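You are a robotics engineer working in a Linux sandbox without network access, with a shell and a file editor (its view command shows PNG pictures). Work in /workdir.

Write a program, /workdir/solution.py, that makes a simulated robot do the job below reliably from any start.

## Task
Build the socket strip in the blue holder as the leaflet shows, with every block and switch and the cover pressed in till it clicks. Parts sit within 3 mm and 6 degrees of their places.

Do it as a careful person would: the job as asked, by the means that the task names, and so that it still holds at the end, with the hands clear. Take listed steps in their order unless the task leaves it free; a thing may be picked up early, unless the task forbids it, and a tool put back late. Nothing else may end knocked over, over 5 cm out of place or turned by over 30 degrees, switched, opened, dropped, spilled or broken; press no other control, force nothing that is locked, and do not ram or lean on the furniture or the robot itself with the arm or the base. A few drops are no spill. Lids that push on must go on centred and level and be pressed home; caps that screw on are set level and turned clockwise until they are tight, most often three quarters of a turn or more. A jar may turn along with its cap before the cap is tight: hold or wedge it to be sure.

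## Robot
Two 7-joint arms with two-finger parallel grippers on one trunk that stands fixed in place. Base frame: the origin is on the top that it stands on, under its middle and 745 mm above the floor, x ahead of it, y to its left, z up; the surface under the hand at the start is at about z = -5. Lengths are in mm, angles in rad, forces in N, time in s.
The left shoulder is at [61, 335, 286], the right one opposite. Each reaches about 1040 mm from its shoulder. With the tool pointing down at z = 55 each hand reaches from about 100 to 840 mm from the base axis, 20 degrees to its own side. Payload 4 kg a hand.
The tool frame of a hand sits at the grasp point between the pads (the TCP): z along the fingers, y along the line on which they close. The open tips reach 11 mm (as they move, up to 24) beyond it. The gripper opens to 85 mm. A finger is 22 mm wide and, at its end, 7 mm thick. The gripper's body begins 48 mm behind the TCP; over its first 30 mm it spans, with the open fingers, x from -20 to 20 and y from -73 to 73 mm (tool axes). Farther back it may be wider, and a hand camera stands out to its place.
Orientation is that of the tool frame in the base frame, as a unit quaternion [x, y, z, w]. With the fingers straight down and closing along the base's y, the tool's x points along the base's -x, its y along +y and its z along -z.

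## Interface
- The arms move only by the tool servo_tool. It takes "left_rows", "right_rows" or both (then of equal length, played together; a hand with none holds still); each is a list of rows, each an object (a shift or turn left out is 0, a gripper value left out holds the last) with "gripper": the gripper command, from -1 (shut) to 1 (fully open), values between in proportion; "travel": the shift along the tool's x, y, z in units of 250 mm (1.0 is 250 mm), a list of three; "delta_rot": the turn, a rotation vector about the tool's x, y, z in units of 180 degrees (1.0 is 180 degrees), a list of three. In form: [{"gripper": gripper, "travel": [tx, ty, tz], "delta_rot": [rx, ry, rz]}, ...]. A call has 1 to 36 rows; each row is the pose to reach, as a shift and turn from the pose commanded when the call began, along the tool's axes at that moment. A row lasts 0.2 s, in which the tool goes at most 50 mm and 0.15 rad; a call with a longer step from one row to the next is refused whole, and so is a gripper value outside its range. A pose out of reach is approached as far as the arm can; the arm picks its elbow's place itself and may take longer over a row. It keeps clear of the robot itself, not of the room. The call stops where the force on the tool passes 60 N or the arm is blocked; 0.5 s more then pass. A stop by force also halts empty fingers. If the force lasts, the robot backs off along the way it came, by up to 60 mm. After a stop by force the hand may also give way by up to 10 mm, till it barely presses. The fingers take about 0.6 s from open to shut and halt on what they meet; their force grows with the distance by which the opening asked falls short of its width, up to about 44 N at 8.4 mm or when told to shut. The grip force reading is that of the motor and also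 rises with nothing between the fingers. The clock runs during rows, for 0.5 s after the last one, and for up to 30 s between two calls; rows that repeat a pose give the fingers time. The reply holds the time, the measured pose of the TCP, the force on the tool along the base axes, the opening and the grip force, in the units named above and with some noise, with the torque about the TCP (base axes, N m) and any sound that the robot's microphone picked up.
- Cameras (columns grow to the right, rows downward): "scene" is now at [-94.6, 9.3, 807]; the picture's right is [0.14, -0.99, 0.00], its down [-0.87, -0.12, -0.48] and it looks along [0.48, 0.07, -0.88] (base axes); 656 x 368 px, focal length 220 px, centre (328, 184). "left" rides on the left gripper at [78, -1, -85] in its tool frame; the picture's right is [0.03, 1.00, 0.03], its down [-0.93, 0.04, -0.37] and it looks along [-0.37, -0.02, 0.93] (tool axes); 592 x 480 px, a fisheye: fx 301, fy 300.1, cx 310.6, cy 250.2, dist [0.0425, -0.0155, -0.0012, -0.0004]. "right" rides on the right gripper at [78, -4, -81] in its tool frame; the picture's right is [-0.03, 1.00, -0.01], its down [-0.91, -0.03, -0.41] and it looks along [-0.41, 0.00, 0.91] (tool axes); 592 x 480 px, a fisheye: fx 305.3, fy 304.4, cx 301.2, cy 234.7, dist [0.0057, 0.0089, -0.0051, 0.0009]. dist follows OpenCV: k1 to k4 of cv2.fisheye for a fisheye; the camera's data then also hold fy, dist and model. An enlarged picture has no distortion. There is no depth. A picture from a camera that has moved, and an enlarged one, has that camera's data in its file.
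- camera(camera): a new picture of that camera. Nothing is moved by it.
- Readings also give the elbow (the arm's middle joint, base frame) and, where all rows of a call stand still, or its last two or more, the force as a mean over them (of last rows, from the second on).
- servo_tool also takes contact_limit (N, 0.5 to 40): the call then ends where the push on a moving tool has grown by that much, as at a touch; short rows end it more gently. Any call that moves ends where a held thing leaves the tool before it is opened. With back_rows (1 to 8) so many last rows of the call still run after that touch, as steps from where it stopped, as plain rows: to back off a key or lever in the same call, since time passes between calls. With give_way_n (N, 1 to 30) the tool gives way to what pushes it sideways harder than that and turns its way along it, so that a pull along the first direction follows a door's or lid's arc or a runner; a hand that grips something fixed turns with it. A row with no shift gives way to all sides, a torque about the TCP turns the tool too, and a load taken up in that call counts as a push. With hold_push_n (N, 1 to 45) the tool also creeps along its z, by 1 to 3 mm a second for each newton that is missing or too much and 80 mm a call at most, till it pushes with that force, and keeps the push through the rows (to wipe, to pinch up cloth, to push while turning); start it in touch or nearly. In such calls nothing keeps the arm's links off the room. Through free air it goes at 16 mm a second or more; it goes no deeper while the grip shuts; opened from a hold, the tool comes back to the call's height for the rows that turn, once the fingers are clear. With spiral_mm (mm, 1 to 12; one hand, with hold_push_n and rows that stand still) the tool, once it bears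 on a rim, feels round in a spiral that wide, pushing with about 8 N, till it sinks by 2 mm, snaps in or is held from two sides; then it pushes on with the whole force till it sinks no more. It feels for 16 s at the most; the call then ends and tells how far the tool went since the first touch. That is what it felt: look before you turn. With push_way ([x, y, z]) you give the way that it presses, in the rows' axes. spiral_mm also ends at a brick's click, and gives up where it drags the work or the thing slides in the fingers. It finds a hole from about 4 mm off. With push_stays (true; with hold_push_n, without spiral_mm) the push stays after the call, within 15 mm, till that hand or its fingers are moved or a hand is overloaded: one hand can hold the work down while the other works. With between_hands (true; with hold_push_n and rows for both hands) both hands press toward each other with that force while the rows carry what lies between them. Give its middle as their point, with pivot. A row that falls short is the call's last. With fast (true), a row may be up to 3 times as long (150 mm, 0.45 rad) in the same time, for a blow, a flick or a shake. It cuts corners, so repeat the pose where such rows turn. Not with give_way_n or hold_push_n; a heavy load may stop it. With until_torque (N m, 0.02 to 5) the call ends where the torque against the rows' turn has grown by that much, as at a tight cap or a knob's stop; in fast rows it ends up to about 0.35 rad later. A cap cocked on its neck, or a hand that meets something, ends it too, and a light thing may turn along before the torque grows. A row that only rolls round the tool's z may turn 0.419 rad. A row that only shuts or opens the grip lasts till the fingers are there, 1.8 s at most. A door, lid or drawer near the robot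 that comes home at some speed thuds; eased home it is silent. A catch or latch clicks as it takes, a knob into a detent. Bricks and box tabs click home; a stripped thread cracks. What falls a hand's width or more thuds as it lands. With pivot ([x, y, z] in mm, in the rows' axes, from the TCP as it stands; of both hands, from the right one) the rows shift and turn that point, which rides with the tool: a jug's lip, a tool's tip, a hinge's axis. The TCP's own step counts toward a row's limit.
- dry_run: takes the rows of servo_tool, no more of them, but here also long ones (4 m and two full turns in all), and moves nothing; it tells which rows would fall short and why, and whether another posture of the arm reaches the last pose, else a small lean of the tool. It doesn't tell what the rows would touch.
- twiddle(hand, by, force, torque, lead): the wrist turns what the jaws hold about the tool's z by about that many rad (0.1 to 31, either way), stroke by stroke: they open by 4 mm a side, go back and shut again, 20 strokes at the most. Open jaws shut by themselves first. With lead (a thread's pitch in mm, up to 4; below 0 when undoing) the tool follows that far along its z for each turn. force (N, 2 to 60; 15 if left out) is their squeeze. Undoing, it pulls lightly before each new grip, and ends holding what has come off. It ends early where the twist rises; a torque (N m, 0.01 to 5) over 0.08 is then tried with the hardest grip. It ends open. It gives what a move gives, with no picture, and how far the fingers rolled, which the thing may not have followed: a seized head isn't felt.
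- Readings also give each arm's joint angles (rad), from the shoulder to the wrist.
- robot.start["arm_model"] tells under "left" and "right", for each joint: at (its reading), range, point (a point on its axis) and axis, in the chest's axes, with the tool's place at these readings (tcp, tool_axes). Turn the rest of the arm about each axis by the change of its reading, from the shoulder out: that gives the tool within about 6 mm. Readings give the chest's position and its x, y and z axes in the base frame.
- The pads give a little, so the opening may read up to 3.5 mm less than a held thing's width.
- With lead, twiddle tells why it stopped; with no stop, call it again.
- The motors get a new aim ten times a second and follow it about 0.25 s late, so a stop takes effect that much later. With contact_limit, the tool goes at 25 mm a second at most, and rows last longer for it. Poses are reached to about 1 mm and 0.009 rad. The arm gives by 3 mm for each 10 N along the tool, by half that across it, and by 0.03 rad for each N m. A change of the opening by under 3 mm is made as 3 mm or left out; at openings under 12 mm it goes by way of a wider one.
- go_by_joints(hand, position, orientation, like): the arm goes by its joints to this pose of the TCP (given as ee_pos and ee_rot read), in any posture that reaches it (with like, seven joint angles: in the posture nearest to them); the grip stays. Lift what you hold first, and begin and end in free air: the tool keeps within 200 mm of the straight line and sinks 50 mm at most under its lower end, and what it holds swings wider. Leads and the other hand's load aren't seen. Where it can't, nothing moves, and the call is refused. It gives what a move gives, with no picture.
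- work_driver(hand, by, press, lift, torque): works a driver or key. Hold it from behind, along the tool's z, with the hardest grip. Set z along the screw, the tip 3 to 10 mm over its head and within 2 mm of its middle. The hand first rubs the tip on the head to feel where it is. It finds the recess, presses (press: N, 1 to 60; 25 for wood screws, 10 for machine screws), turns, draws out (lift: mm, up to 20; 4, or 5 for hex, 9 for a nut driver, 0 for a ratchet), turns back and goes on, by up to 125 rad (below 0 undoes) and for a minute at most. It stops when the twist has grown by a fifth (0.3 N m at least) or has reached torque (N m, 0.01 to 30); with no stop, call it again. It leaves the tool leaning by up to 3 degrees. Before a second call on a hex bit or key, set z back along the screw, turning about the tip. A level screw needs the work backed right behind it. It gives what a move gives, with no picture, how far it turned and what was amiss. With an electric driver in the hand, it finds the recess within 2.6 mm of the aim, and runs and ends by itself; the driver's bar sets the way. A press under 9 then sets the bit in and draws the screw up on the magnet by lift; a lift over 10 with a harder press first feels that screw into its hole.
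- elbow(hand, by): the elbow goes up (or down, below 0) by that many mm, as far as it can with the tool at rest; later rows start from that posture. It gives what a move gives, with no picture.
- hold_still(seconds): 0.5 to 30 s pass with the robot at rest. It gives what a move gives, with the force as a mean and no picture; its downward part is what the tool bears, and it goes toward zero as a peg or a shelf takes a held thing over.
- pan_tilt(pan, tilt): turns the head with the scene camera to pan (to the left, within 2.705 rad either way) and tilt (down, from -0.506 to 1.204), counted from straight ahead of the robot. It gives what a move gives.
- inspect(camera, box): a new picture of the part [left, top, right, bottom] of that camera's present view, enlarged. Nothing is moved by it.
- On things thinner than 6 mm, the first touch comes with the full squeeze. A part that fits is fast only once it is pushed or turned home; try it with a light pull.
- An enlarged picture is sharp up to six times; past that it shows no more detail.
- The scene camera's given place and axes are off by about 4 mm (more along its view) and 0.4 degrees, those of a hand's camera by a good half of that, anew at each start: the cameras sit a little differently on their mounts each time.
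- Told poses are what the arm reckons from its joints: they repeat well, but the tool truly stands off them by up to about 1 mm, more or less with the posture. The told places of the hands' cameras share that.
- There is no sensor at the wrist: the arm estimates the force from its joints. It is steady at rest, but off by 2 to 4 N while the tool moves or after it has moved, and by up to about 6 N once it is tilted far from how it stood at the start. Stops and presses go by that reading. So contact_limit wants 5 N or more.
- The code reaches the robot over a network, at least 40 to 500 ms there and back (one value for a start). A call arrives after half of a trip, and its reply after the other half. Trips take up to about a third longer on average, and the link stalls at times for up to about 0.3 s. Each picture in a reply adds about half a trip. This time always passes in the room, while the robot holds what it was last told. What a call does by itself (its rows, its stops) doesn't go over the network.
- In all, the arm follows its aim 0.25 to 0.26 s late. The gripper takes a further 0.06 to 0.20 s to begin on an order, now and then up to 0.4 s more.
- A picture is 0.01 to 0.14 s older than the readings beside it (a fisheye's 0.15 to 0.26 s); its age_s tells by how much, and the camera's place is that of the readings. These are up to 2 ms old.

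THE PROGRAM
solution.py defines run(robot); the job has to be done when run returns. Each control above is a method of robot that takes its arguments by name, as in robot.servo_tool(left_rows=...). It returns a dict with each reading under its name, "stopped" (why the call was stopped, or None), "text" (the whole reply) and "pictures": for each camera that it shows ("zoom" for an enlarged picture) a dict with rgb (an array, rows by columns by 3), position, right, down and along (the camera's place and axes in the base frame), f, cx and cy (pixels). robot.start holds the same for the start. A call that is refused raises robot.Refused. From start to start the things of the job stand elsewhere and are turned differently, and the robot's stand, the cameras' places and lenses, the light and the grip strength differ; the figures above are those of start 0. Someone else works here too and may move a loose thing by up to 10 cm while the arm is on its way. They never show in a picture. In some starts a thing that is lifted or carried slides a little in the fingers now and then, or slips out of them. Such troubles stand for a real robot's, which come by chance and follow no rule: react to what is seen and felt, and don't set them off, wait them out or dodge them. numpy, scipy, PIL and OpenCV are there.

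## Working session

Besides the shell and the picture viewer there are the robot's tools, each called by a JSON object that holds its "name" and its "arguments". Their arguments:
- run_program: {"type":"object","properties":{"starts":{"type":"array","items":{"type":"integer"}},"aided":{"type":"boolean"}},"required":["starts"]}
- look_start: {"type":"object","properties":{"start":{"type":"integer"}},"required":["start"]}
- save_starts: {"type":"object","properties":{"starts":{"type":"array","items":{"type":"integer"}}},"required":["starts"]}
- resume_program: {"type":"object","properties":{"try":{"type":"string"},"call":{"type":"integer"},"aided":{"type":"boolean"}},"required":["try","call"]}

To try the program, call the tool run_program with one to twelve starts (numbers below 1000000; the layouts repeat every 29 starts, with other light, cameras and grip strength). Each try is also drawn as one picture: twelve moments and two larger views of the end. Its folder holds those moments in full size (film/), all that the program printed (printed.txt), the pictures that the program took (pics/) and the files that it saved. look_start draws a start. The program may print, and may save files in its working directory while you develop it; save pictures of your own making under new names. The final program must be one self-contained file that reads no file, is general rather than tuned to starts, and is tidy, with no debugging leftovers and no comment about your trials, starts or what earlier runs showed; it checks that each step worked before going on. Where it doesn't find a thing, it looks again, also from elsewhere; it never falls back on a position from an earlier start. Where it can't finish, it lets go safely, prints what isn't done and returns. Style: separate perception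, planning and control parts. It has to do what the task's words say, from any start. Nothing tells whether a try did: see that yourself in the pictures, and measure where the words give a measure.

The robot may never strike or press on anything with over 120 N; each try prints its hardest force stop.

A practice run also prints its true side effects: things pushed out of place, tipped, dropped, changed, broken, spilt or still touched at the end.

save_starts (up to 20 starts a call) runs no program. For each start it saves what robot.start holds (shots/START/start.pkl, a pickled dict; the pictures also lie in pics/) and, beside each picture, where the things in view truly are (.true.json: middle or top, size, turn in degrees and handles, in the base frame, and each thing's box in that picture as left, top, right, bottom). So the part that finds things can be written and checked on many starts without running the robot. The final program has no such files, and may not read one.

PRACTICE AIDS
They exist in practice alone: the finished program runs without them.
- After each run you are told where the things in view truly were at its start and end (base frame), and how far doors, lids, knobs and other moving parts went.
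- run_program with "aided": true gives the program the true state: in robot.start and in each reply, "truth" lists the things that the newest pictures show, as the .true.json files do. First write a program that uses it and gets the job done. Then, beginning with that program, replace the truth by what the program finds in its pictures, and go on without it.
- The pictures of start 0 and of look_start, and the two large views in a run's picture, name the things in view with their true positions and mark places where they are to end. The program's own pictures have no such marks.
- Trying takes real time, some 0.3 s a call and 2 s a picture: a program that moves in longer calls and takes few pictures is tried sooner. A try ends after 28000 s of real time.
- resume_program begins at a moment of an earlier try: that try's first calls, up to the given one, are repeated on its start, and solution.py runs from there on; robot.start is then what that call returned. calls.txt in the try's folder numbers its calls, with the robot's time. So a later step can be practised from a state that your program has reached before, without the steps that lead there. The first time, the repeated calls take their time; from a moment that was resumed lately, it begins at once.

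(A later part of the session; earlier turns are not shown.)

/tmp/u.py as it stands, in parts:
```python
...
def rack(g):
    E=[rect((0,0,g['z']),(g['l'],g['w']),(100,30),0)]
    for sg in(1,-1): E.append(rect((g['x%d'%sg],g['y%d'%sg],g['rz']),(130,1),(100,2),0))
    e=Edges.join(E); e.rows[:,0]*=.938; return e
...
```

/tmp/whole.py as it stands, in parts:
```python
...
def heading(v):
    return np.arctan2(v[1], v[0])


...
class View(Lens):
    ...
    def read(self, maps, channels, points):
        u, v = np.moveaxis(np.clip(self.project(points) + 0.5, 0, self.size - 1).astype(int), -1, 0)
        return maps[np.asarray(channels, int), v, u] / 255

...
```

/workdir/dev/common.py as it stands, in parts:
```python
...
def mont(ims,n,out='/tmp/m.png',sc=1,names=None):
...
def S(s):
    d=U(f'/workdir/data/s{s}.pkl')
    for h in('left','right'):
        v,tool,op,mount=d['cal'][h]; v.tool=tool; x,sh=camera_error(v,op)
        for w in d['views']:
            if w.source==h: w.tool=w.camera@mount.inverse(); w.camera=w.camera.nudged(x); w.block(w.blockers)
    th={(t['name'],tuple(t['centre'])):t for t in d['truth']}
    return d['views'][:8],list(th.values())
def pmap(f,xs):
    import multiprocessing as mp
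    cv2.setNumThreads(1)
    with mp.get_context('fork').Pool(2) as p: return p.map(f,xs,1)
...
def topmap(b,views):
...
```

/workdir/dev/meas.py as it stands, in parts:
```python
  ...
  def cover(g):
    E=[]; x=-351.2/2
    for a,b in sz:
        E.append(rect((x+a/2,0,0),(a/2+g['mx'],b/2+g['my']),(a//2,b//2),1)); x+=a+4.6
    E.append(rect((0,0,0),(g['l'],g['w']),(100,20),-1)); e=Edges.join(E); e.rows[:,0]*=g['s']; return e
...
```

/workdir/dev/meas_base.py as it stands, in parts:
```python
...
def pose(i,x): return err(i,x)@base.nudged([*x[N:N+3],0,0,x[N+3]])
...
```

```bash
cd /workdir && cat src/60_arm.py dev/common.py dev/stage1.py dev/plantest.py; ls dev data runs; tail -70 solution.py
```

```text
# ======================================================================
# Control: one arm
# ======================================================================

class Setback(Exception):
    """A step did not work out."""


class Arm:
    """Moves one arm and keeps track of its commanded pose (aim) and of its readings."""

    def __init__(self, robot, side):
        self.robot, self.side, self.chain = robot, side, Chain(side)
        self.take(robot.start)
        self.aim = self.tool
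        self.lens = robot.camera(camera=side)["pictures"][side]
        self.mount = self.told_mount = self.tool.inverse() @ View.told_pose(self.lens)

    def take(self, reply):
        position, rotation, joints, force, self.opening = (
            reply[f"{self.side}_{name}"] for name in ("ee_pos", "ee_rot", "joint angles", "wrist_force", "width"))
        self.tool = Pose(position, Rotation.from_quat(rotation).as_matrix())
        self.q, self.force = np.array(joints) * self.chain.signs, np.array(force)
        self.opening = min(max(self.opening, 0.0), FULL_OPENING + 0.5)
        self.heard = str(reply.get("heard") or "")

    def play(self, poses, **options):
        """Runs one row to each pose; tells whether the arm got through them."""
        for first in range(0, len(poses), 36):
            batch = poses[first:first + 36]
            steps = [self.aim.inverse() @ pose for pose in batch]
            rows = [{"travel": (step.p / 250).tolist(), "delta_rot": (rotvec_of(step.R) / np.pi).tolist()}
                    for step in steps]
            reply = self.robot.servo_tool(**{f"{self.side}_rows": rows}, **options)
            self.take(reply)
            if reply["stopped"] or "out of reach" in reply["text"]:
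                self.aim = self.tool
                return False
            self.aim = batch[-1]
        return True

    def move(self, *poses, pace=18.0, **options):
        """Goes in straight lines through these poses, pace mm a row."""
        rows = []
        for a, b in zip((self.aim, *poses), poses):
            distance, angle = a.gap(b)
            count = int(max(distance / pace, angle / 0.08)) + 1
            rows += [a.towards(b, (k + 1) / count) for k in range(count)]
        return self.play(rows, **options)

    def feel(self, pose):
        """Goes to a pose slowly and stops at a touch."""
        return self.move(pose, pace=5.0, contact_limit=10.0)

    def settle(self, pose):
        """Takes out what the arm misses a pose by."""
        for _ in range(3):
            distance, angle = self.tool.gap(pose)
            if distance < 0.45 and angle < 0.004:
                return
            self.aim = pose.towards(self.tool, 0.8)
            self.play([pose, pose])

    def travel(self, postures):
        """Goes through these postures; tells whether the arm arrived."""
        for q in postures:
            pose = self.chain.tool(q)
            try:
                reply = self.robot.go_by_joints(hand=self.side, position=pose.p.tolist(),
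                                                orientation=Rotation.from_matrix(pose.R).as_quat().tolist(),
                                                like=(q * self.chain.signs).tolist())
                self.take(reply)
                self.aim, arrived = pose, not reply["stopped"]
            except self.robot.Refused:
                arrived = self.move(pose)
            if not arrived or self.tool.gap(pose)[0] > 6:
                self.aim = self.tool
                return False
        return True

    def grip(self, opening):
        rows = [{"gripper": 2 * min(opening, FULL_OPENING) / FULL_OPENING - 1}]
        self.take(self.robot.servo_tool(**{f"{self.side}_rows": rows}))

    def rest(self):
        self.take(self.robot.hold_still(seconds=0.5))

    def picture(self, box, blockers=()):
        self.rest()
        picture = self.robot.inspect(camera=self.side, box=[int(edge) for edge in box])["pictures"]["zoom"]
        self.tool = View.told_pose(picture) @ self.told_mount.inverse()
        fingers = [finger.grown(0.7).placed(self.tool) for finger in finger_boxes(self.opening)]
        return View(picture, self.tool @ self.mount, [*fingers, *self.chain.stand(self.q), *blockers], self.side)

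    def look(self, points, blockers=()):
        """An enlarged view that takes in these points."""
        lens = View(self.lens, self.tool @ self.mount)
        pixels = np.clip(lens.project(points), 50, lens.size - 50)
        middle, half = (pixels.min(0) + pixels.max(0)) / 2, np.maximum(np.ptp(pixels, axis=0) / 2, 50)
        return self.picture([*(middle - half), *(middle + half)], blockers)


import os; os.environ["OMP_NUM_THREADS"]=os.environ["OPENBLAS_NUM_THREADS"]="1"
import glob,pickle,json,sys,os,time
_src=''.join(open(f).read() for f in sorted(glob.glob('/workdir/src/*.py')))
open('/tmp/whole.py','w').write(_src)
exec(compile(_src,'/tmp/whole.py','exec'))
np.set_printoptions(precision=2,suppress=True,linewidth=170)
def L(f): 
    p=pickle.load(open(f,'rb'))['pictures']; return p.get('zoom') or list(p.values())[0]
def draw(img,view,pts,col=(0,255,0),r=1):
    for u,v in view.project(pts): 
        if abs(u)<5000 and abs(v)<5000: cv2.circle(img,(int(round(u*8)),int(round(v*8))),int(r*8),col,-1,cv2.LINE_AA,3)
    return img
def img(view): return np.ascontiguousarray(view.rgb.clip(0,255).astype(np.uint8))
def mont(ims,n,out='/tmp/m.png',sc=1,names=None):
    H=max(i.shape[0] for i in ims); W=max(i.shape[1] for i in ims); t=[]
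    for k,i in enumerate(ims):
        a=np.zeros((H,W,3),np.uint8); a[:i.shape[0],:i.shape[1]]=i if i.ndim==3 else i[...,None]
        a=cv2.resize(a,None,fx=sc,fy=sc,interpolation=cv2.INTER_AREA if sc<1 else cv2.INTER_CUBIC)
        if names: cv2.putText(a,str(names[k]),(3,14),0,0.45,(0,0,0),3);cv2.putText(a,str(names[k]),(3,14),0,0.45,(255,255,0),1)
        t.append(a)
    while len(t)%n: t.append(t[0]*0)
    cv2.imwrite(out,np.vstack([np.hstack(t[i:i+n]) for i in range(0,len(t),n)])[...,::-1])
def tri(obs):
    A=np.zeros((3,3)); b=np.zeros(3); rays=[]
    for v,px in obs:
        d=unit(v.camera.R@np.append((np.array(px,float)-v.centre)/v.f,1)); M=np.eye(3)-np.outer(d,d); A+=M; b+=M@v.camera.p; rays.append((M,v.camera.p))
    p=np.linalg.solve(A,b); return p,max(np.linalg.norm(M@(p-c)) for M,c in rays)
def drawbox(im,v,box,col=(0,255,0)):
    c=v.project(box.corners())
    for i in range(8):
        for j in(1,2,4):
            if not i&j and np.abs(c[[i,i|j]]).max()<5000: cv2.line(im,tuple((c[i]*8).astype(int).tolist()),tuple((c[i|j]*8).astype(int).tolist()),col,1,cv2.LINE_AA,3)
    return im
def truth_of(d):
    th={}
    for r in [v[2] for v in d['views']]+[d['zoom'],d['scene']]:
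        for t in r.get('truth',[]): th[(t['name'],tuple(t['centre']))]=t
    return list(th.values())
def unflat(o):
    if isinstance(o,dict):
        d={k:unflat(x) for k,x in o.items()}
        if '__c' in d:
            c=globals()[d.pop('__c')]; r=c.__new__(c); r.__dict__.update(d)
            if 'rgb' in d: r.rgb=r.rgb.astype(np.float32); r.softened={}
            if 'blockers' in d:
                r.side=r.source; r.depths=np.full(r.size[::-1]//2+1,np.inf,np.float32)
            return r
        return d
    if isinstance(o,list): return [unflat(x) for x in o]
    return o
def U(f): return unflat(pickle.load(open(f,'rb')))
def S(s):
    d=U(f'/workdir/data/s{s}.pkl')
    for h in('left','right'):
        v,tool,op,mount=d['cal'][h]; v.tool=tool; x,sh=camera_error(v,op)
        for w in d['views']:
            if w.source==h: w.tool=w.camera@mount.inverse(); w.camera=w.camera.nudged(x); w.block(w.blockers)
    th={(t['name'],tuple(t['centre'])):t for t in d['truth']}
    return d['views'][:8],list(th.values())
def pmap(f,xs):
    import multiprocessing as mp
    cv2.setNumThreads(1)
    with mp.get_context('fork').Pool(2) as p: return p.map(f,xs,1)
def S1(s):
    views,tr=S(s); cams,*r=pickle.load(open(f'/tmp/st{s}.pkl','rb'))
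    for v,c in zip(views,cams): v.camera=c
    return views,tr,*r

def topmap(b,views):
    c=b.clutter; h=((c.gaps<0)*np.arange(1,c.gaps.shape[2]+1)).max(2)*c.STEP
    pl=table_places(2,b.table_z,TABLE_LOW-120,TABLE_HIGH+60); num=0;den=1e-9
    for v in views:
        w=v.within(v.project(pl),2)*(v.shows(pl)+.02)*(v.camera.p[2]/np.linalg.norm(pl-v.camera.p,axis=-1))**60; num=num+w[...,None]*v.colours(pl); den=den+w[...,None]
    im=(num/np.maximum(den-1e-9,1e-30)).astype(np.uint8); H=cv2.resize(h,im.shape[1::-1],interpolation=0); col=cv2.applyColorMap(np.clip(H*.9,0,255).astype(np.uint8),cv2.COLORMAP_JET)[...,::-1]
    im[H>0]=im[H>0]*.4+col[H>0]*.6
    for t in [b.leaflet]+b.kit:
        for bx in t.solids()[:1]: cv2.polylines(im,[cv2.convexHull(((bx.corners()[:,:2]-pl[0,0,:2])/2)[:,::-1].round().astype(np.int32))],True,(0,255,0))
    return im[::-1,::-1]
def report(b,tr):
    out=[]
    for p in b.blocks+[b.cover]:
        T=np.array([t['centre'] for t in tr if (p.colour or p.kind)+' ' in t['name']+' '])
        out.append(p.pose.p-T[np.linalg.norm(T-p.pose.p,axis=1).argmin()] if p.pose else np.ones(3)*99)
    out=np.array(out); e=np.linalg.norm(out,axis=1); return out.mean(0),e.max().round(1),str((b.blocks+[b.cover])[e.argmax()])
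def log(*a): print(*[round(float(x),2) if isinstance(x,(float,np.floating)) else x for x in a],flush=True)
exec(open('/workdir/dev/common.py').read())
def f(s):
    views,tr=S(s); b=Bench(); t=[time.time()]
    ok=b.find_fixtures(views); t.append(time.time())
    for v in views: v.block(b.leaflet.solids())
    b.find_parts(views); t.append(time.time()); r0=report(b,tr)
    b.adjust(views,[x for x in b.kit if x.pose],(4,3,2,1.5,1)); t.append(time.time())
    b.clutter.map(views,b.solids()+MAST+[x for h in('left','right') for x in Chain(h).stand(np.zeros(7))[:2]],b.table_z); t.append(time.time())
    cov=[t for t in tr if 'cover' in t['name']][0]
    print(s,np.diff(t).round(),round(b.scale/(cov['size'][0]/365.6),4),*r0,*report(b,tr),'base dz',round(b.base.pose.p[2]+TABLE_Z*b.scale-b.table_z,2),flush=True)
    pickle.dump(b,open(f'/workdir/data/bench{s}.pkl','wb'))
    return topmap(b,views)
ss=[int(a) for a in sys.argv[1:]] or range(12)
mont(pmap(f,ss),3,sc=.62,names=ss)
exec(open('/workdir/dev/common.py').read())
class A:
    def __init__(s,h,m): s.side=h; s.chain=Chain(h); s.mount=m
    @property
    def tool(s): return s.chain.tool(s.q)
LOG=[]
def log(*a): LOG.append(a)
def f(s):
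    b=pickle.load(open(f'/workdir/data/bench{s}.pkl','rb')); d=U(f'/workdir/data/s{s}.pkl'); arms={h:A(h,d['cal'][h][3]) for h in SIDES}; del d
    P=Planner(b,arms)
    for h in SIDES: arms[h].q=P.waiting[h]
    order=[]
    for r,y,ry in zip(b.rails,(SLOT_Y,-SLOT_Y),(RACK_SLOT_Y,-RACK_SLOT_Y)): r.seat=Pose(np.array([0,y,FLOOR_Z+10])*b.scale); r.pose=b.rack.pose@Pose(np.array([0,ry,RACK_RAIL_Z])*b.scale); order.append(r)
    free=list(b.blocks)
    for k,x in zip(POCKETS,pocket_middles()):
        p=[p for p in free if p.kind==k][0]; free.remove(p); p.seat=Pose(np.array([x,0,FLOOR_Z+17])*b.scale)
    order+=sorted(b.blocks,key=lambda p:'mains fuse breaker lamp outlet switch charger'.split().index(p.kind)); b.cover.seat=Pose(EZ*(LIP_Z+16.5)*b.scale); order.append(b.cover); out=[]
    for p in order:
        t=time.time(); r=P.route(p)
        out.append(f"{str(p)[:3]}:"+(''.join(v.grasp.side[0].upper()*(i%2==0)+'>'*(i%2)+str(round(lean_of(v.pose@v.grasp.hold))) for i,v in enumerate(r)) if r else 'NONE')+(f'({time.time()-t:.0f}s)' if time.time()-t>3 else ''))
        if r: h=r[-1].grasp.side; arms[h].q=r[-1].q; P.other(h).q=P.waiting[P.other(h).side]
        p.pose=b.base.pose@p.seat; pr=P.press(p,p.pose(EZ*p.shape.half[2])); out[-1]+='' if pr and lean_of(pr[2])<1 and pr[0]==h else f'p{pr and pr[0][0]}{pr and round(lean_of(pr[2]))}'
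    print(s,' '.join(out),flush=True)
pmap(f,[int(a) for a in sys.argv[1:]] or range(12))
data:
bench0.pkl
bench1.pkl
bench10.pkl
bench11.pkl
bench2.pkl
bench3.pkl
bench4.pkl
bench5.pkl
bench6.pkl
bench7.pkl
bench8.pkl
bench9.pkl
s0.pkl
s1.pkl
s10.pkl
s11.pkl
s2.pkl
s3.pkl
s4.pkl
s5.pkl
s6.pkl
s7.pkl
s8.pkl
s9.pkl

dev:
common.py
exp_base.py
exp_survey.py
lib0.py
meas.py
meas_base.py
meas_fing.py
mont.py
plantest.py
stage1.py
stage2.py

runs:
002_start1
003_start0
004_start0
005_start0
006_start0
007_start0
008_start0
009_start0
010_start0
011_start0
011_start1
011_start10
011_start11
011_start2
011_start3
011_start4
011_start5
011_start6
011_start7
011_start8
011_start9
012_start0
013_start0
013_start1
013_start2
013_start3
014_start10
014_start11
014_start4
014_start5
014_start6
014_start7
014_start8
014_start9
                self.take(reply)
                self.aim, arrived = pose, not reply["stopped"]
            except self.robot.Refused:
                arrived = self.move(pose)
            if not arrived or self.tool.gap(pose)[0] > 6:
                self.aim = self.tool
                return False
        return True

    def grip(self, opening):
        rows = [{"gripper": 2 * min(opening, FULL_OPENING) / FULL_OPENING - 1}]
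        self.take(self.robot.servo_tool(**{f"{self.side}_rows": rows}))

    def rest(self):
        self.take(self.robot.hold_still(seconds=0.5))

    def picture(self, box, blockers=()):
        self.rest()
        picture = self.robot.inspect(camera=self.side, box=[int(edge) for edge in box])["pictures"]["zoom"]
        self.tool = View.told_pose(picture) @ self.told_mount.inverse()
        fingers = [finger.grown(0.7).placed(self.tool) for finger in finger_boxes(self.opening)]
        return View(picture, self.tool @ self.mount, [*fingers, *self.chain.stand(self.q), *blockers], self.side)

    def look(self, points, blockers=()):
        """An enlarged view that takes in these points."""
        lens = View(self.lens, self.tool @ self.mount)
        pixels = np.clip(lens.project(points), 50, lens.size - 50)
        middle, half = (pixels.min(0) + pixels.max(0)) / 2, np.maximum(np.ptp(pixels, axis=0) / 2, 50)
        return self.picture([*(middle - half), *(middle + half)], blockers)


import pickle,time
class NoClutter:
    def distance(s,p): return p[:,2]-270
STATIONS={"right":[((330,-60),(350,-170)),((220,-130),(170,-50)),((300,-380),(330,-220)),((300,-600),(280,-420))],
          "left":[((330,130),(370,130)),((220,130),(170,20)),((330,400),(330,400)),((240,620),(240,480))]}
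def run(robot):
    arms={h:Arm(robot,h) for h in('right','left')}; out=dict(views=[],cal={},truth=[]); 
    ins=robot.inspect
    class W:
        Refused=robot.Refused
        def __getattr__(s,k):
            def f(**kw):
                r=getattr(robot,k)(**kw); out['truth']+=r.get('truth',[]) ; return r
            return f
    for a in arms.values(): a.robot=W(); a.move(a.aim.raised(max(0,345-a.aim.p[2])))
    def go(a,e,t):
        o=[b for b in arms.values() if b is not a][0]; sp=Space(a.chain,MAST+o.chain.solids(o.q),NoClutter(),0)
        T=viewpoint(a.mount,np.array([*e,430.]),(*t,0)); w=sp.way(a.q,a.chain.posture(T,1),85); print(len(w),a.travel(w),end='; '); return MAST+o.chain.solids(o.q)
    go(arms['left'],*STATIONS['left'][-1])
    for h,a in arms.items():
        for i,st in enumerate(STATIONS[h]):
            bl=go(a,*st)
            if i==0:
                v=a.look(a.tool(pad_edges(85).points*[1.5,1.15,1.3])); out['cal'][h]=(v,a.tool,a.opening,a.mount)
            out['views'].append(a.picture([130,30,470,330],bl))
    r=robot.pan_tilt(pan=0.15,tilt=1.1); v=View(robot.camera(camera='scene')['pictures']['scene']); bl=MAST+[b for a in arms.values() for b in a.chain.solids(a.q)]
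    out['plain']=v
    for x,y in((380,380),(380,-180),(120,300),(120,-230),(640,60)):
        c=v.project(np.array([x,y,0.])); half=v.size/2*v.f[0]/(900 if x<600 else 560); c=np.clip(c,half,v.size-half)
        out['views'].append(View(W().inspect(camera='scene',box=[int(k) for k in(*(c-half),*(c+half))])['pictures']['zoom'],blockers=bl))
    def flat(o):
        if isinstance(o,(View,Pose,Box)): 
            d={k:flat(x) for k,x in o.__dict__.items()}
            if 'rgb' in d: d['rgb']=d['rgb'].astype(np.uint8)
            return dict(d,__c=type(o).__name__)
        if isinstance(o,dict): return {k:flat(x) for k,x in o.items()}
        if isinstance(o,(list,tuple)): return [flat(x) for x in o]
        return o
    pickle.dump(flat(out),open('survey.pkl','wb'))
```

View /workdir/start0/pics/000_scene.png

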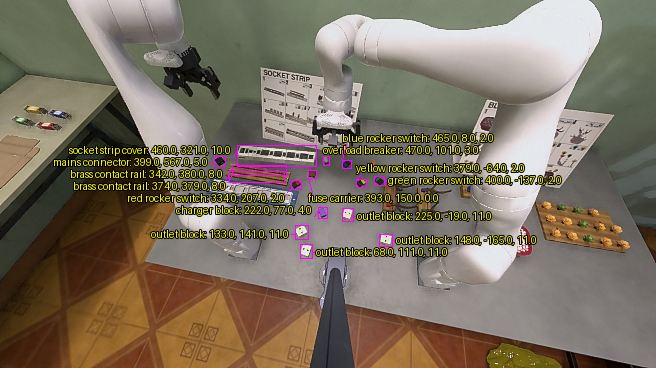

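```bash
cd /workdir && cat > dev/maps.py <<'E'
exec(open('/workdir/dev/common.py').read())
def f(s):
    views,tr=S(s); b=pickle.load(open(f'/workdir/data/bench{s}.pkl','rb'))
    print(s,b.base.pose.p.round(),round(np.degrees(heading(b.base.pose.R[:,0]))),'rack',b.rack.pose.p.round(),round(np.degrees(heading(b.rack.pose.R[:,0]))),'cover',b.cover.pose.p.round(),round(np.degrees(heading(b.cover.pose.R[:,0]))),round(b.scale,3))
    return topmap(b,views)
ss=[int(a) for a in sys.argv[1:]] or range(12)
mont(pmap(f,ss),2,sc=.9,names=ss)
E
python dev/maps.py 0 1 2 6; time python dev/plantest.py
```

```text
1 [173. 422.   8.] -84 rack [260. 431.  -2.] -84 cover [354. 413.   8.] -80 1.032
2 [264. 381.   9.] -95 rack [351. 374.  -3.] 85 cover [426. 387.   8.] -92 1.027
0 [271. 382.  11.] -92 rack [358. 379.   1.] -92 cover [459. 320.  10.] -88 0.938
6 [179. 296.  10.] -85 rack [266. 305.  -1.] -85 cover [380. 329.   9.] 89 1.003
0 rai:L10>10pl10 rai:R10>10pr10 mai:L40>50L0>0 fus:L40>50L0>0 bre:L40>50L0>0 lam:L27>63L0>0 out:L10>10pl10 out:L10>10pl10 out:R0>0 out:R0>0 red:R40>50L0>0 yel:L27>63L10>10pl10 gre:L50>40L10>10pl10 blu:L50>40L10>10pl10 cha:L63>27pl10 cov:L20>20pl10
1 rai:R20>20pr20 rai:NONEpNoneNone mai:R40>50L0>0 fus:L0>0L40>50L0>0 bre:L40>50L10>10pl10 lam:R27>63L10>10(5s)pl10 out:L20>20pl20 out:R20>20pr20 out:R10>10pr10 out:R0>0 red:R20>20R40>50L10>10(7s)pl10 yel:L40>50L20>20(4s)pl27 gre:R27>63R10>10pr20 blu:R40>50R0>0 cha:L40>50R0>0 cov:R20>20pr20
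2 rai:L10>10pl10 rai:R10>10pr10 mai:R40>50L0>0 fus:L50>40L0>0 bre:L40>50L0>0 lam:L10>10L50>40L0>0 out:L10>10pl10 out:L10>10pl10 out:L10>10pl10 out:R0>0 red:NONE(7s)pl0 yel:R27>63R10>10pl10 gre:R27>63R0>0 blu:R10>10R40>50R0>0 cha:R27>27R40>50R0>0 cov:R20>20pr10
3 rai:L10>10pl10 rai:R20>20pr10 mai:R27>63L0>0 fus:R40>50L0>0 bre:L27>63L0>0 lam:L20>20L40>50L0>0 out:L10>10pl10 out:L10>10pl10 out:R0>0 out:L10>10pl10 red:L27>63L0>0 yel:L40>50L10>10pl10 gre:L40>50L10>10pl10 blu:L63>27pl10 cha:L27>63L0>0 cov:L20>20pl10
4 rai:R0>0 rai:R0>0 mai:R27>63R20>20pr20 fus:R40>50R10>10pr20 bre:R40>50R10>10pr10 lam:R40>50R10>10pr10 out:R20>20 out:R0>0 out:L20>20pl10 out:L0>0 red:L40>50R0>0 yel:L40>50R0>0 gre:R27>27R40>50R0>0 blu:R27>63R0>0 cha:R27>63R0>0 cov:R10>10
5 rai:L0>0 rai:L0>0 mai:L40>50L10>10pl10 fus:L40>50L10>10pl10 bre:L27>63L10>10pl10 lam:R27>63R0>0 out:R0>0 out:R0>0 out:R0>0 out:R0>0 red:R0>0R50>40R0>0 yel:R40>50R0>0 gre:R40>50R0>0 blu:L40>50L0>0 cha:L20>20L40>50L0>0 cov:L0>0
7 rai:L0>0 rai:L10>10pl10 mai:L40>50L10>10pr0 fus:L27>63R0>0 bre:R27>63R0>0 lam:R40>50R0>0 out:R0>0 out:R0>0 out:R10>10 out:L0>0 red:L10>10L40>50R0>0(6s) yel:R27>63R0>0 gre:R40>50R0>0 blu:R10>10R40>50R0>0 cha:R40>50R0>0 cov:R10>10
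8 rai:R0>0 rai:R0>0 mai:R20>20R40>50R10>10pr20 fus:L40>50R10>10pr10 bre:R27>63R10>10pr10 lam:R27>63R0>0 out:R0>0 out:R0>0 out:L10>10pl10 out:L0>0 red:L10>10L50>40R0>0(6s) yel:R40>40R40>50R0>0 gre:R27>63R0>0 blu:R40>50R0>0 cha:R40>50R0>0 cov:R10>10
6 rai:R0>0 rai:R20>20pr20 mai:L40>50L20>20(4s)pl20 fus:NONE(6s)pl27 bre:NONE(6s)pl27 lam:NONE(6s)pr20 out:R10>10pr10 out:R0>0 out:L20>20pr0 out:L10>10pl10 red:NONE(6s)pl27 yel:L40>50R10>10(4s)pr10 gre:R40>50R0>0 blu:R0>0R40>50R0>0 cha:L27>63L10>10pl10 cov:NONEpr0
9 rai:R0>0 rai:R0>0 mai:R27>63R10>10pr10 fus:R40>50R10>10pr10 bre:R20>20R63>27 lam:R27>63R0>0 out:R20>20 out:R0>0 out:R0>0 out:R0>0 red:R27>63R0>0 yel:L27>63R0>0 gre:R27>27R40>50R0>0 blu:R10>10R40>50R0>0 cha:R40>50R0>0 cov:R10>10
10 rai:L10>10pl10 rai:R10>10pr10 mai:L27>63L10>10 fus:L40>50L0>0 bre:R27>63L10>10 lam:L0>0L27>63L0>0 out:L0>0 out:L10>10pl10 out:L10>10pl10 out:L10>10pl10 red:L27>63L0>0 yel:L27>63L10>10pl10 gre:R27>63R0>0 blu:L27>63R0>0 cha:R50>40R0>0 cov:L10>10pl10
11 rai:L0>0 rai:L10>10pl10 mai:L10>10L40>50L10>10(3s)pl10 fus:L40>50L10>10pl10 bre:L10>10L40>50L10>10(4s)pl10 lam:L27>63R0>0 out:R0>0 out:L0>0 out:L0>0 out:L0>0 red:L63>27pl10 yel:L20>20L40>50L0>0pl10 gre:R20>20R40>50R0>0 blu:R27>63R0>0 cha:R40>50R0>0 cov:R0>0
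real	1m59.759s
user	3m40.350s
sys	0m0.497s
```

View /tmp/m.png

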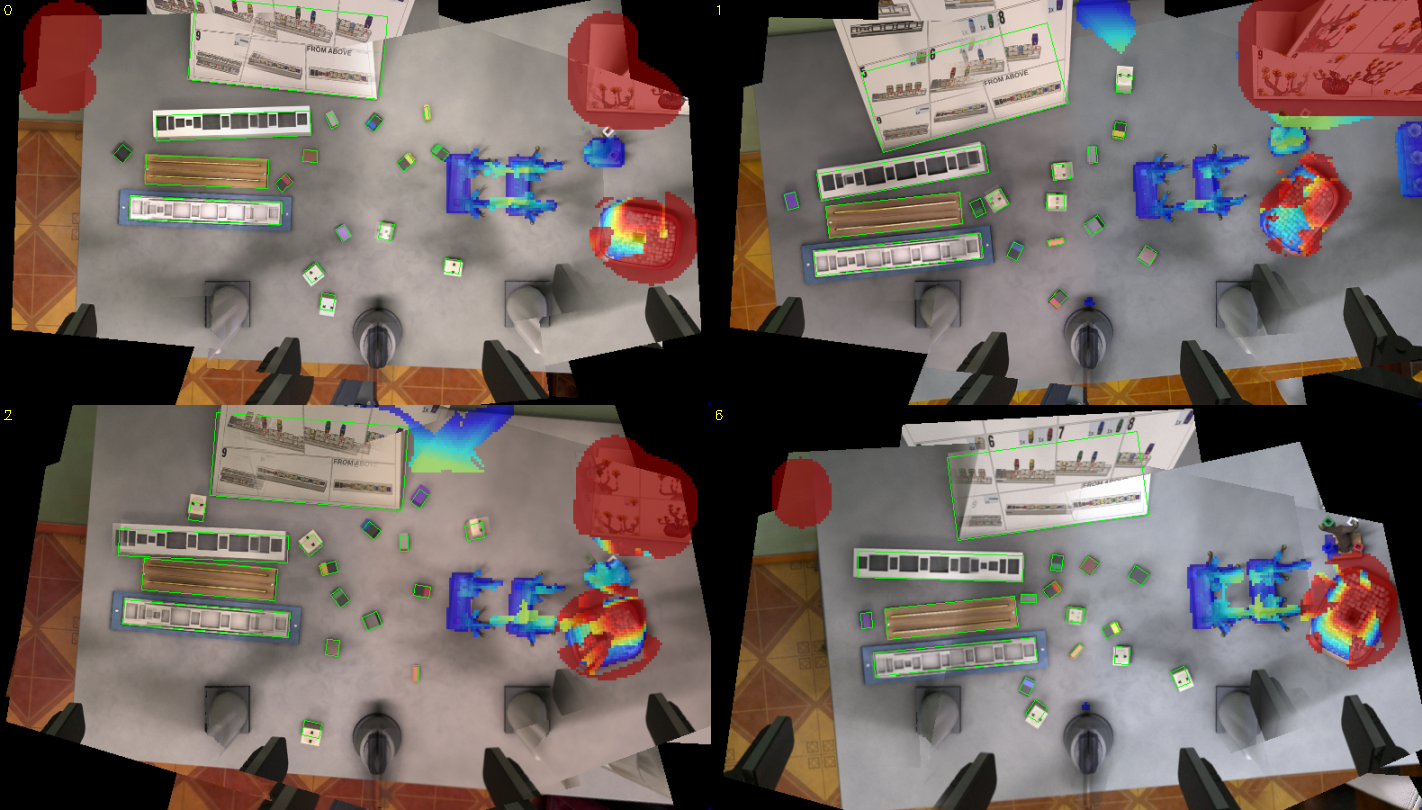

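```bash
cd /workdir && for r in 008 009 010 012; do echo == $r; ls runs/${r}_start0 | head -12 | tr '\n' ' '; head -c 2600 runs/${r}_start0/printed.txt; done; python - <<'E'
import pickle
d=pickle.load(open('/workdir/shots/0/start.pkl','rb')) if __import__('os').path.exists('/workdir/shots/0/start.pkl') else None
m=d['arm_model']['left']; print(m if not isinstance(m,dict) else {k:(v if k!='joints' else [j['range'] for j in v]) for k,v in m.items()})
E
```

```text
== 008
calls.txt film film.png fing0.pkl fing0.png fing14.pkl fing14.png fing25.pkl fing25.png fing40.pkl fing40.png fing55.pkl go 3.2 aim [ 350.  -350.   274.1] off [-0.5  0.   0.1] [-0.1 -0.2 -0.1] F [-0.1, -0.1, -2.8] w 85.2 0.0 
go 8.5 aim [300.   60.  174.1] off [-0.2  0.2 -0.2] [0.1 0.1 0.2] F [0.2, -0.1, -0.2] w 85.2 0.1 
grip 85 9.3 aim [300.   60.  174.1] off [ 0.1  0.4 -0.1] [0.  0.1 0.3] F [0.1, -0.2, -0.2] w 85.2 0.1 
grip 70 10.4 aim [300.   60.  174.1] off [ 0.1  0.4 -0.2] [ 0.   0.1 -0.2] F [0.3, 0.3, -0.4] w 70.4 0.1 
grip 55 11.4 aim [300.   60.  174.1] off [ 0.1  0.4 -0.2] [ 0.   0.1 -0.2] F [0.2, 0.2, -0.4] w 55.3 0.0 
grip 40 12.4 aim [300.   60.  174.1] off [ 0.1  0.4 -0.2] [ 0.   0.1 -0.2] F [0.3, 0.2, -0.5] w 40.5 0.0 
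grip 25 13.5 aim [300.   60.  174.1] off [ 0.1  0.4 -0.2] [ 0.   0.1 -0.2] F [0.3, 0.3, -0.4] w 25.2 0.2 
grip 14 14.5 aim [300.   60.  174.1] off [ 0.1  0.4 -0.2] [ 0.   0.1 -0.2] F [0.4, 0.2, -0.4] w 14.5 0.0 
grip 0 15.6 aim [300.   60.  174.1] off [ 0.1  0.4 -0.2] [ 0.   0.1 -0.2] F [0.4, 0.3, -0.4] w 0.0 31.1 
move 17.8 aim [300.   60.   24.9] off [-0.4  0.  -0. ] [ 0.1  0.1 -0.2] F [-0.6, 0.0, 1.3] w 0.0 31.6 
touch 20.6 aim [300.   60.   13.9] off [0.2 0.2 4.5] [ 0.1  0.1 -0.2] F [-0.1, 1.2, 0.8] w 0.0 31.8 {'stopped': "stopped in row 11 (left hand): the force on the tool changed by as much as was asked; the commanded pose now lies on the row's line, as far along as the tool got", 'stopped in row 11 (left hand)': "the force on the tool changed by as much as was asked; the commanded pose now lies on the row's line, as far along as the tool got"}
move 21.8 aim [300.   60.   13.9] off [0.3 0.1 4.5] [ 0.   0.1 -0.2] F [-0.1, 0.9, 0.4] w 0.0 31.9 
move 22.6 aim [300.   60.   23.9] off [0.2 0.1 4.5] [ 0.   0.1 -0.2] F [0.7, 0.4, 0.5] w 0.0 31.8 
move 27.0 aim [282.9  60.   27.9] off [-0.3  0.3  0.2] [-0.1 -0.2  0.3] F [-0.4, -1.3, -1.1] w 0.0 31.5 
touch 30.0 aim [282.9  60.    6.9] off [-0.5  0.  11.9] [-0.  -0.   0.4] F [-0.2, -1.3, 1.1] w 0.0 32.4 {'stopped': "stopped in row 13 (left hand): the force on the tool changed by as much as was asked; the commanded pose now lies on the row's line, as far along as the tool got", 'stopped in row 13 (left hand)': "the force on the tool changed by as much as was asked; the commanded pose now lies on the row's line, as far along as the tool got"}
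move 30.8 aim [282.9  60.   16.9] off [-0.3  0.6 11.9] [-0.1 -0.   0.3] F [-0.2, -1.2, -2.0] w 0.0 31.6 
move 34.2 aim [313.8  60.   30.6] off [-0.3 -0.7  0.1] [ 0.3  0.2 -0.1] F [-0.2, 1.0, 0.7] w 0.0 31.8 
touch 37.7 aim [313.8  60.    9.6] off [ 0.7 -1.2 11.1] [0.3 0.2 0.1] F [-0.5, 1.8, 1.9] w 0.0 32.4 {'stopped': "stopped in row 15 (left hand): the forc== 009
calls.txt chargerheld.pkl chargerheld.png chargerstood.pkl chargerstood.png chargerup.pkl chargerup.png film film.png pics printed.txt raildone.pkl go 3.2 aim [ 350.  -350.   274.1] off [-0.4 -0.4  0.6] [ 0.3 -0.2  0. ] F [0.7, 1.4, -0.4] w 85.2 0.0 
go 16.0 aim [374.  379.   74.1] off [0.3 0.  0.1] [0.  0.2 0.1] F [-0.2, 0.0, -0.8] w 85.2 0.1 
grip 16 17.4 aim [374.  379.   74.1] off [0.4 0.  0.2] [0.  0.2 0.1] F [-0.3, 0.1, -1.0] w 16.0 0.1 
move 18.7 aim [374.  379.   35.1] off [ 0.   0.  -0.2] [0.  0.2 0.1] F [-0.8, 0.2, 0.8] w 16.0 0.0 
grip 0 19.9 aim [374.  379.   35.1] off [ 0.   0.  -0.1] [ 0.   0.2 -0.1] F [-0.4, 0.1, 0.9] w 2.0 37.2 
move 21.2 aim [374.  379.   75.1] off [ 0.1 -0.4  0.8] [0.  0.2 0.1] F [0.0, -0.8, -0.9] w 2.0 37.5 
move 22.8 aim [292.2 382.   73.7] off [-0.2 -0.2 -0.1] [ 0.   0.  -0.1] F [1.2, 0.3, -0.8] w 2.0 37.4 
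move 23.7 aim [292.2 382.   52.7] off [-0.2 -0.5 -0.1] [ 0.1  0.1 -0.1] F [0.9, 0.2, -1.3] w 2.0 37.3 
in 10 27.7 aim [292.2 382.   38.7] off [ 0.2 -0.3 -0. ] [ 0.1  0.1 -0.1] F [0.8, 0.9, -0.2] w 2.0 37.5 
in 14 29.6 aim [292.2 382.   34.7] off [ 0.4 -0.4  3.8] [ 0.2 -0.  -0.1] F [-0.3, 0.6, 13.7] w 2.0 37.1 
in 18 31.6 aim [292.2 382.   30.7] off [ 0.5 -0.4  7.7] [ 0.2 -0.  -0.1] F [-1.1, 0.6, 20.9] w 2.0 37.4 
in 22 33.5 aim [292.2 382.   26.7] off [ 0.5 -0.4 11.7] [ 0.1 -0.1 -0.1] F [-2.3, 0.7, 33.2] w 2.0 37.6 
in 25 35.3 aim [292.2 382.   23.7] off [ 0.6 -0.2 12.5] [ 0.1 -0.1 -0.1] F [-3.6, 0.1, 36.7] w 2.0 37.7 
move 36.0 aim [292.2 382.   37.7] off [-0.6 -0.5 -0.8] [ 0.   0.  -0.1] F [-0.5, 1.1, -0.8] w 2.0 37.2 
grip 14 37.0 aim [292.2 382.   37.7] off [-0.4 -0.3  0.4] [ 0.   0.  -0.1] F [-0.5, 0.8, 0.4] w 13.9 0.0 
move 38.3 aim [292.2 382.  107.7] off [-0.2 -0.3  0.8] [ 0.   0.  -0.1] F [0.6, 0.7, -0.3] w 13.9 0.1 
   TRUTH [([342.0, 380.0, 8.0], -92.0, 0, [-2.0, 17.0]), ([292.0, 381.0, 12.0], -92.0, 0, [2.0, 21.0])]
go 42.4 aim [222.   76.4  71.8] off [ 0.1 -0.2 -0.2] [0.2 0.1 0.2] F [1.1, 1.4, -0.4] w 13.9 0.0 
grip 36.512 43.4 aim [222.   76.4  71.8] off [ 0.2 -0.1 -0.3] [0.2 0.1 0.2] F [1.0, 1.3, -0.5] w 36.7 0.1 
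move 44.9 aim [222.   76.4  21.8] off [-0.4  0.3 -0.3] [0.2 0.1 0.2] F [-0.3, 0.1, 0.0] w 36.7 0.0 
grip 0 46.1 aim [222.   76.4  21.8] off [-0.4  0.3 -0.1] [0.2 0.1 0.2] F [-0.3, 0.1, 0.4] w 22.4 44.1 
move 47.4 aim [222.   76.4  81.8] off [-0.3 -0.3  0.1] [0.2 0.1 0.2] F [-0.4, 0.4, -0.7] w 22.4 43.2 
go 55.0 aim [300.   60.   81.8] off [-0.1 -0.2 -0.1] [0. 0. 0.] F [-0.6, 1.4, 0.0] w 22.4 43.4 
move 56.7 aim [300.   60.   22.1] off [0.1 0.2 0.1] [0.  0.1 0. ] F [-0.2, 0.5, 1.2] w 22.4 43.7 
grip 34.512 57.7 aim [300.   60.   22.1] off [ 0.1  0.2 -0. ] [0.  0.1 0. ] F [-0.2, 0.5, 1.2] w 34.3 0.0 
move 58.4 aim [300.   60.   30.1] of== 010
calls.txt chargerdone.pkl chargerdone.png chargerhover.pkl chargerhover.png film film.png fusedone.pkl fusedone.png fusedone2.pkl fusedone2.png fuseheld.pkl move 81.5 aim [264.9 227.6 109.7] off [ 0.3  0.1 -0.7] [-0.1  0.1  0.3] F [0.9, -0.5, 0.9] w 22.4 43.7 
move 82.6 aim [264.9 227.6  63.7] off [-0.2 -0.7 -0.6] [-0.1  0.1  0.3] F [-0.3, 0.1, 0.5] w 22.4 43.7 
   TRUTH [([264.0, 228.0, 31.0], -92.0, 0, [15.0, 47.0])]
in 2 85.1 aim [264.9 227.6  57.7] off [ 0.4 -0.7  0.6] [-0.1  0.2  0.3] F [-0.3, -0.6, 3.1] w 22.4 43.6 
in 6 87.0 aim [264.9 227.6  53.7] off [ 0.4 -0.8  2.4] [0.1 0.1 0.3] F [-1.1, 1.6, 9.6] w 22.4 44.2 
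in 9 88.8 aim [264.9 227.6  50.7] off [ 0.4 -0.9  3.9] [0.1 0.1 0.3] F [-1.9, 2.1, 15.7] w 22.4 44.3 
in 10 90.1 aim [264.9 227.6  49.7] off [ 0.4 -0.9  4.9] [0.1 0.1 0.3] F [-2.0, 2.2, 17.3] w 22.4 43.7 
in 11 91.5 aim [264.9 227.6  48.7] off [ 0.4 -1.   5.4] [0.1 0.1 0.3] F [-1.6, 2.2, 19.2] w 22.4 44.0 
in 12 92.8 aim [264.9 227.6  47.7] off [ 0.3 -1.   5.8] [0.1 0.1 0.3] F [-1.4, 2.6, 22.3] w 22.4 43.7 
in 14 94.4 aim [264.9 227.6  45.7] off [ 0.3 -1.   4.9] [0.  0.2 0.3] F [0.1, 1.9, 16.7] w 22.4 43.8 {'heard': 'snap'}
in 16 95.9 aim [264.9 227.6  43.7] off [ 0.4 -0.9  6.3] [-0.1  0.1  0.3] F [-0.1, 2.3, 20.5] w 22.4 44.1 
in 18 97.5 aim [264.9 227.6  41.7] off [ 0.5 -0.9  8.2] [-0.1  0.1  0.3] F [-0.2, 1.4, 26.6] w 22.4 43.8 
in 20 99.1 aim [264.9 227.6  39.7] off [ 0.6 -1.  10.2] [-0.1  0.1  0.3] F [-0.6, 2.1, 32.8] w 22.4 43.7 
in 22 100.6 aim [264.9 227.6  37.7] off [ 0.7 -1.2 12.1] [-0.2  0.   0.3] F [-0.7, 2.8, 39.1] w 22.4 44.1 
in 24 102.2 aim [264.9 227.6  35.7] off [ 0.8 -1.4 14. ] [-0.  -0.2  0.3] F [-2.0, 2.9, 45.2] w 22.4 43.9 
in 26 103.7 aim [264.9 227.6  33.7] off [ 0.6 -1.9 14.5] [-0.  -0.2  0.3] F [-3.0, 3.0, 45.7] w 22.4 44.0 
grip 30.512 105.6 aim [264.9 227.6  33.7] off [ 0.5 -1.9 14.7] [-0.1 -0.1  0.3] F [0.7, -0.4, 0.3] w 31.3 0.1 
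move 106.7 aim [264.9 227.6  73.7] off [-0.3 -0.2 -0.5] [-0.1 -0.2  0.4] F [-0.9, 0.4, -0.3] w 31.3 0.0 
   TRUTH [([266.0, 227.0, 18.0], -92.0, 0, [2.0, 34.0])]
go 113.1 aim [392.7 149.3  71.6] off [ 0.6 -0.3  0.1] [ 0.1 -0.1 -0.1] F [-0.1, -0.8, 0.5] w 31.3 0.0 
grip 40.263999999999996 114.1 aim [392.7 149.3  71.6] off [ 0.6 -0.3  0.1] [ 0.1 -0.1 -0.1] F [0.0, -0.7, 0.5] w 40.5 0.1 
move 115.6 aim [392.7 149.3  21.6] off [-0.3  0.1 -0.7] [ 0.1 -0.1 -0.1] F [0.7, 1.2, 0.4] w 40.5 0.1 
grip 0 116.9 aim [392.7 149.3  21.6] off [-0.4  0.1 -0.4] [ 0.1 -0.1 -0.1] F [0.6, 1.3, 0.7] w 26.4 44.0 
move 118.2 aim [392.7 149.3  81.6] off [ 0.6  0.1 -0.1] [ 0.1 -0.1 -0.1] F [0.4, -0.1, 0.0] w 26.4 43.7 
go 124.5 aim [300.   60.   81.6] off [ 0.5  0.3 -0.1] [ 0.1 -0.1 -0.2] F [1.1, 0.9, 0.3] w 26.4 43.0 
move 126.3 aim [300.   60.   21.9] off [-0.3== 012
breaker0.pkl breaker0.png calls.txt charger0.pkl charger0.png film film.png lamp0.pkl lamp0.png lamp1.pkl lamp1.png pics Traceback (most recent call last):
  File "<frozen runpy>", line 203, in _run_module_as_main
  File "<frozen runpy>", line 88, in _run_code
  File "solution.py", line 443, in run
    arm.go(at([P[0],P[1],150],y,0,85)); arm.move(at([P[0],P[1],90],y,0,85),still=2); arm.zoom(p,40,f'{n}{k}'); arm.move(arm.aim.raised(60))
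    ~~~~~~^^^^^^^^^^^^^^^^^^^^^^^^^^^^
  File "solution.py", line 412, in go
    s.last=s.r.go_by_joints(hand=s.h,position=T.p.tolist(),orientation=Rotation.from_matrix(T.R).as_quat().tolist(),like=[float(x) for x in posture(s.h,T)]); s.aim=T; s.show('go')
           ~~~~~~~~~~~~~~~~^^^^^^^^^^^^^^^^^^^^^^^^^^^^^^^^^^^^^^^^^^^^^^^^^^^^^^^^^^^^^^^^^^^^^^^^^^^^^^^^^^^^^^^^^^^^^^^^^^^^^^^^^^^^^^^^^^^^^^^^^^^^^^^^^
           ~~~~~~~~~~~~^^
Refused: it found no way there; nothing moved
{'at': [0.23143, 0.34034, 0.9156, 1.49679, -0.27035, 1.4378, -2.44905], 'range': [[-3.05433, 3.05433], [-2.19911, 2.19911], [-3.05433, 3.05433], [0.03491, 2.53073], [-3.05433, 3.05433], [-2.04204, 2.04204], [-3.05433, 3.05433]], 'point': [[60.0, 330.0, -128.3], [61.2, 335.2, 0.0], [131.1, 325.3, 198.3], [203.2, 304.4, 395.0], [365.9, 431.3, 365.5], [446.8, 498.2, 351.4], [446.9, 498.0, 184.0]], 'axis': [[0.0, 0.0, -1.0], [0.2293, 0.9734, 0.0], [0.3249, -0.0765, 0.9426], [-0.5878, 0.7645, 0.2647], [0.7629, 0.6327, -0.1331], [-0.6383, 0.7698, 0.0], [-0.0004, -0.0004, -1.0]], 'slides': [False, False, False, False, False, False, False], 'tcp': [446.8, 498.0, 41.9], 'tool_axes': [[-1.0, 0.0002, 0.0004], [0.0002, 1.0, -0.0004], [-0.0004, -0.0004, -1.0]]}
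```

```bash
cd /workdir && tail -n 42 runs/010_start0/printed.txt | cut -c1-330; tail -n 12 runs/010_start0/calls.txt | cut -c1-250; grep -n "touch" runs/008_start0/printed.txt | cut -c1-120
```

```text
   TRUTH [([299.0, 61.0, 30.0], 1.0, 90, [25.0, 36.0])]
move 139.7 aim [318.7  60.   47.9] off [0.  0.4 0.5] [-0.   0.1 -0.1] F [-0.6, 0.3, -0.4] w 26.4 44.3 
   TRUTH [([299.0, 60.0, 27.0], 0.0, 1, [10.0, 43.0])]
move 141.3 aim [318.7  60.   33.1] off [-0.2  0.   0.4] [-0.   0.1 -0.1] F [-0.4, 1.5, 0.8] w 26.4 44.2 
grip 38.263999999999996 142.3 aim [318.7  60.   33.1] off [-0.2  0.   0.4] [-0.   0.1 -0.1] F [-0.4, 1.5, 0.8] w 38.1 0.0 
move 144.2 aim [300.   60.   42.5] off [ 0.   0.7 -0.3] [-0.2  0.1  0.2] F [0.8, -0.3, -0.3] w 38.1 0.1 
   TRUTH [([299.0, 60.0, 11.0], -1.0, 0, [-5.0, 27.0])]
grip 0 145.3 aim [300.   60.   42.5] off [0.1 0.3 0. ] [-0.2  0.1  0.1] F [0.8, -0.1, -0.3] w 26.4 44.0 
move 146.7 aim [300.   60.  102.5] off [0.  0.1 0.1] [-0.2  0.1  0. ] F [0.8, -0.3, -0.3] w 26.4 43.9 
move 151.8 aim [276.9 516.8 109.5] off [-0.4  0.5 -0.5] [0.  0.  0.1] F [-0.5, 0.0, 0.1] w 26.4 43.5 
move 152.9 aim [276.9 516.8  63.5] off [ 0.4  0.1 -0.3] [ 0.2 -0.  -0.1] F [0.7, 0.2, 0.7] w 26.4 43.5 
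   TRUTH [([277.0, 516.0, 31.0], 87.0, 0, [15.0, 47.0])]
in 4 155.8 aim [276.9 516.8  55.5] off [0.2 0.2 1.4] [ 0.2 -0.  -0.1] F [1.2, 0.0, 5.0] w 26.4 43.8 
grip 34.263999999999996 157.2 aim [276.9 516.8  55.5] off [0.2 0.2 1.3] [ 0.2 -0.  -0.1] F [1.7, 0.1, 0.2] w 35.2 0.1 
move 158.3 aim [276.9 516.8  95.5] off [-0.1 -0.2  0.2] [ 0.2 -0.  -0.1] F [-0.5, -0.9, 0.2] w 35.2 0.0 
   TRUTH [([277.0, 516.0, 25.0], 87.0, 1, [9.0, 41.0])]
grip 0 159.6 aim [276.9 516.8  95.5] off [-0.  -0.   0.3] [ 0.1 -0.1 -0.1] F [-0.6, -0.1, -0.3] w 0.0 34.5 
move 160.5 aim [276.9 516.8  70.6] off [0.2 0.3 0.1] [ 0.1 -0.1 -0.1] F [0.0, 0.1, 1.6] w 0.0 34.4 
press -4 163.5 aim [276.9 516.8  60.6] off [0.6 0.3 3.1] [ 0.2 -0.1 -0.1] F [-0.1, 0.8, 8.9] w 0.0 33.9 
press -2 165.0 aim [276.9 516.8  58.6] off [0.5 0.7 4.2] [ 0.2 -0.1 -0.1] F [-0.3, -0.5, 13.9] w 0.0 33.5 
press 0 166.6 aim [276.9 516.8  56.6] off [0.5 0.7 5.7] [ 0.3 -0.2 -0.1] F [-0.7, -0.8, 17.7] w 0.0 33.8 
press 2 168.1 aim [276.9 516.8  54.6] off [0.7 0.8 7.5] [ 0.3 -0.2 -0.1] F [-0.6, -0.8, 20.4] w 0.0 34.1 
press 4 169.7 aim [276.9 516.8  52.6] off [0.5 0.5 5.5] [ 0.4 -0.1 -0.1] F [-0.4, -0.6, 16.5] w 0.0 33.7 {'heard': 'snap'}
press 6 171.2 aim [276.9 516.8  50.6] off [0.3 0.6 7. ] [ 0.4 -0.3 -0.1] F [-0.9, 0.0, 20.3] w 0.0 33.7 
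press 8 172.8 aim [276.9 516.8  48.6] off [0.5 0.7 9. ] [ 0.5 -0.2 -0.1] F [-1.6, -0.3, 26.0] w 0.0 34.0 
press 10 174.4 aim [276.9 516.8  46.6] off [ 0.5  0.7 10.9] [ 0.5 -0.2 -0.1] F [-2.4, -0.8, 31.6] w 0.0 34.1 
press 12 176.0 aim [276.9 516.8  44.6] off [ 0.5  0.7 12.9] [ 0.5 -0.2 -0.1] F [-3.0, -1.4, 37.4] w 0.0 33.7 
press 14 177.5 aim [276.9 516.8  42.6] off [ 0.6  0.7 14.8] [ 0.6 -0.3 -0.1] F [-3.7, -1.9, 43.2] w 0.0 34.2 
move 178.4 aim [276.9 516.8  82.6] off [-0.4 -0.6  0.1] [ 0.2 -0.  -0.1] F [-0.5, 0.1, 0.2] w 0.0 34.5 
   TRUTH [([277.0, 516.0, 18.0], 87.0, 0, [2.0, 34.0])]
[-0.    0.35  0.    2.38  0.    0.41  0.  ]
go 187.2 aim [330.  330.   84.1] off [-0.5 -0.4 -0.3] [0.  0.2 0.2] F [0.4, 0.4, 0.8] w 0.0 33.9 
[-0.    0.32  0.    2.44  0.    0.38  0.  ]
go 188.1 aim [310.  330.   84.1] off [ 0.  -0.3  0.2] [0.  0.1 0.2] F [1.0, 0.0, 0.3] w 0.0 34.4 
[-0.    0.31  0.    2.47  0.    0.37  0.  ]
go 188.9 aim [300.  330.   84.1] off [ 0.3 -0.4  0.1] [0.  0.1 0.2] F [1.4, -1.1, 0.3] w 0.0 34.6 
[-0.    0.29  0.    2.5   0.    0.35  0.  ]
go 189.7 aim [290.  330.   84.1] off [ 0.2 -0.3 -0.2] [0.  0.1 0.3] F [0.9, 0.9, 0.6] w 0.0 34.5 
[-0.    0.28  0.    2.53  0.    0.34  0.  ]
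go 190.5 aim [280.  330.   84.1] off [ 0.4 -0.3 -0.4] [0.  0.1 0.2] F [1.0, 1.2, 0.2] w 0.0 34.2 
[-0.    0.27  0.    2.55  0.    0.32  0.  ]
go 193.9 aim [270.  330.   84.1] off [0.5 0.3 0.4] [0.2 0.  0. ] F [-0.9, 0.3, -0.5] w 0.0 34.6 
98 172.8 s servo_tool
99 174.4 s servo_tool
100 176.0 s servo_tool
101 177.5 s servo_tool
102 178.4 s servo_tool
103 178.5 s inspect
104 187.2 s go_by_joints
105 188.1 s go_by_joints
106 188.9 s go_by_joints
107 189.7 s go_by_joints
108 190.5 s go_by_joints
109 193.9 s go_by_joints
11:touch 20.6 aim [300.   60.   13.9] off [0.2 0.2 4.5] [ 0.1  0.1 -0.2] F [-0.1, 1.2, 0.8] w 0.0 31.8 {'stopped': "stop
15:touch 30.0 aim [282.9  60.    6.9] off [-0.5  0.  11.9] [-0.  -0.   0.4] F [-0.2, -1.3, 1.1] w 0.0 32.4 {'stopped': "
18:touch 37.7 aim [313.8  60.    9.6] off [ 0.7 -1.2 11.1] [0.3 0.2 0.1] F [-0.5, 1.8, 1.9] w 0.0 32.4 {'stopped': "stop
```

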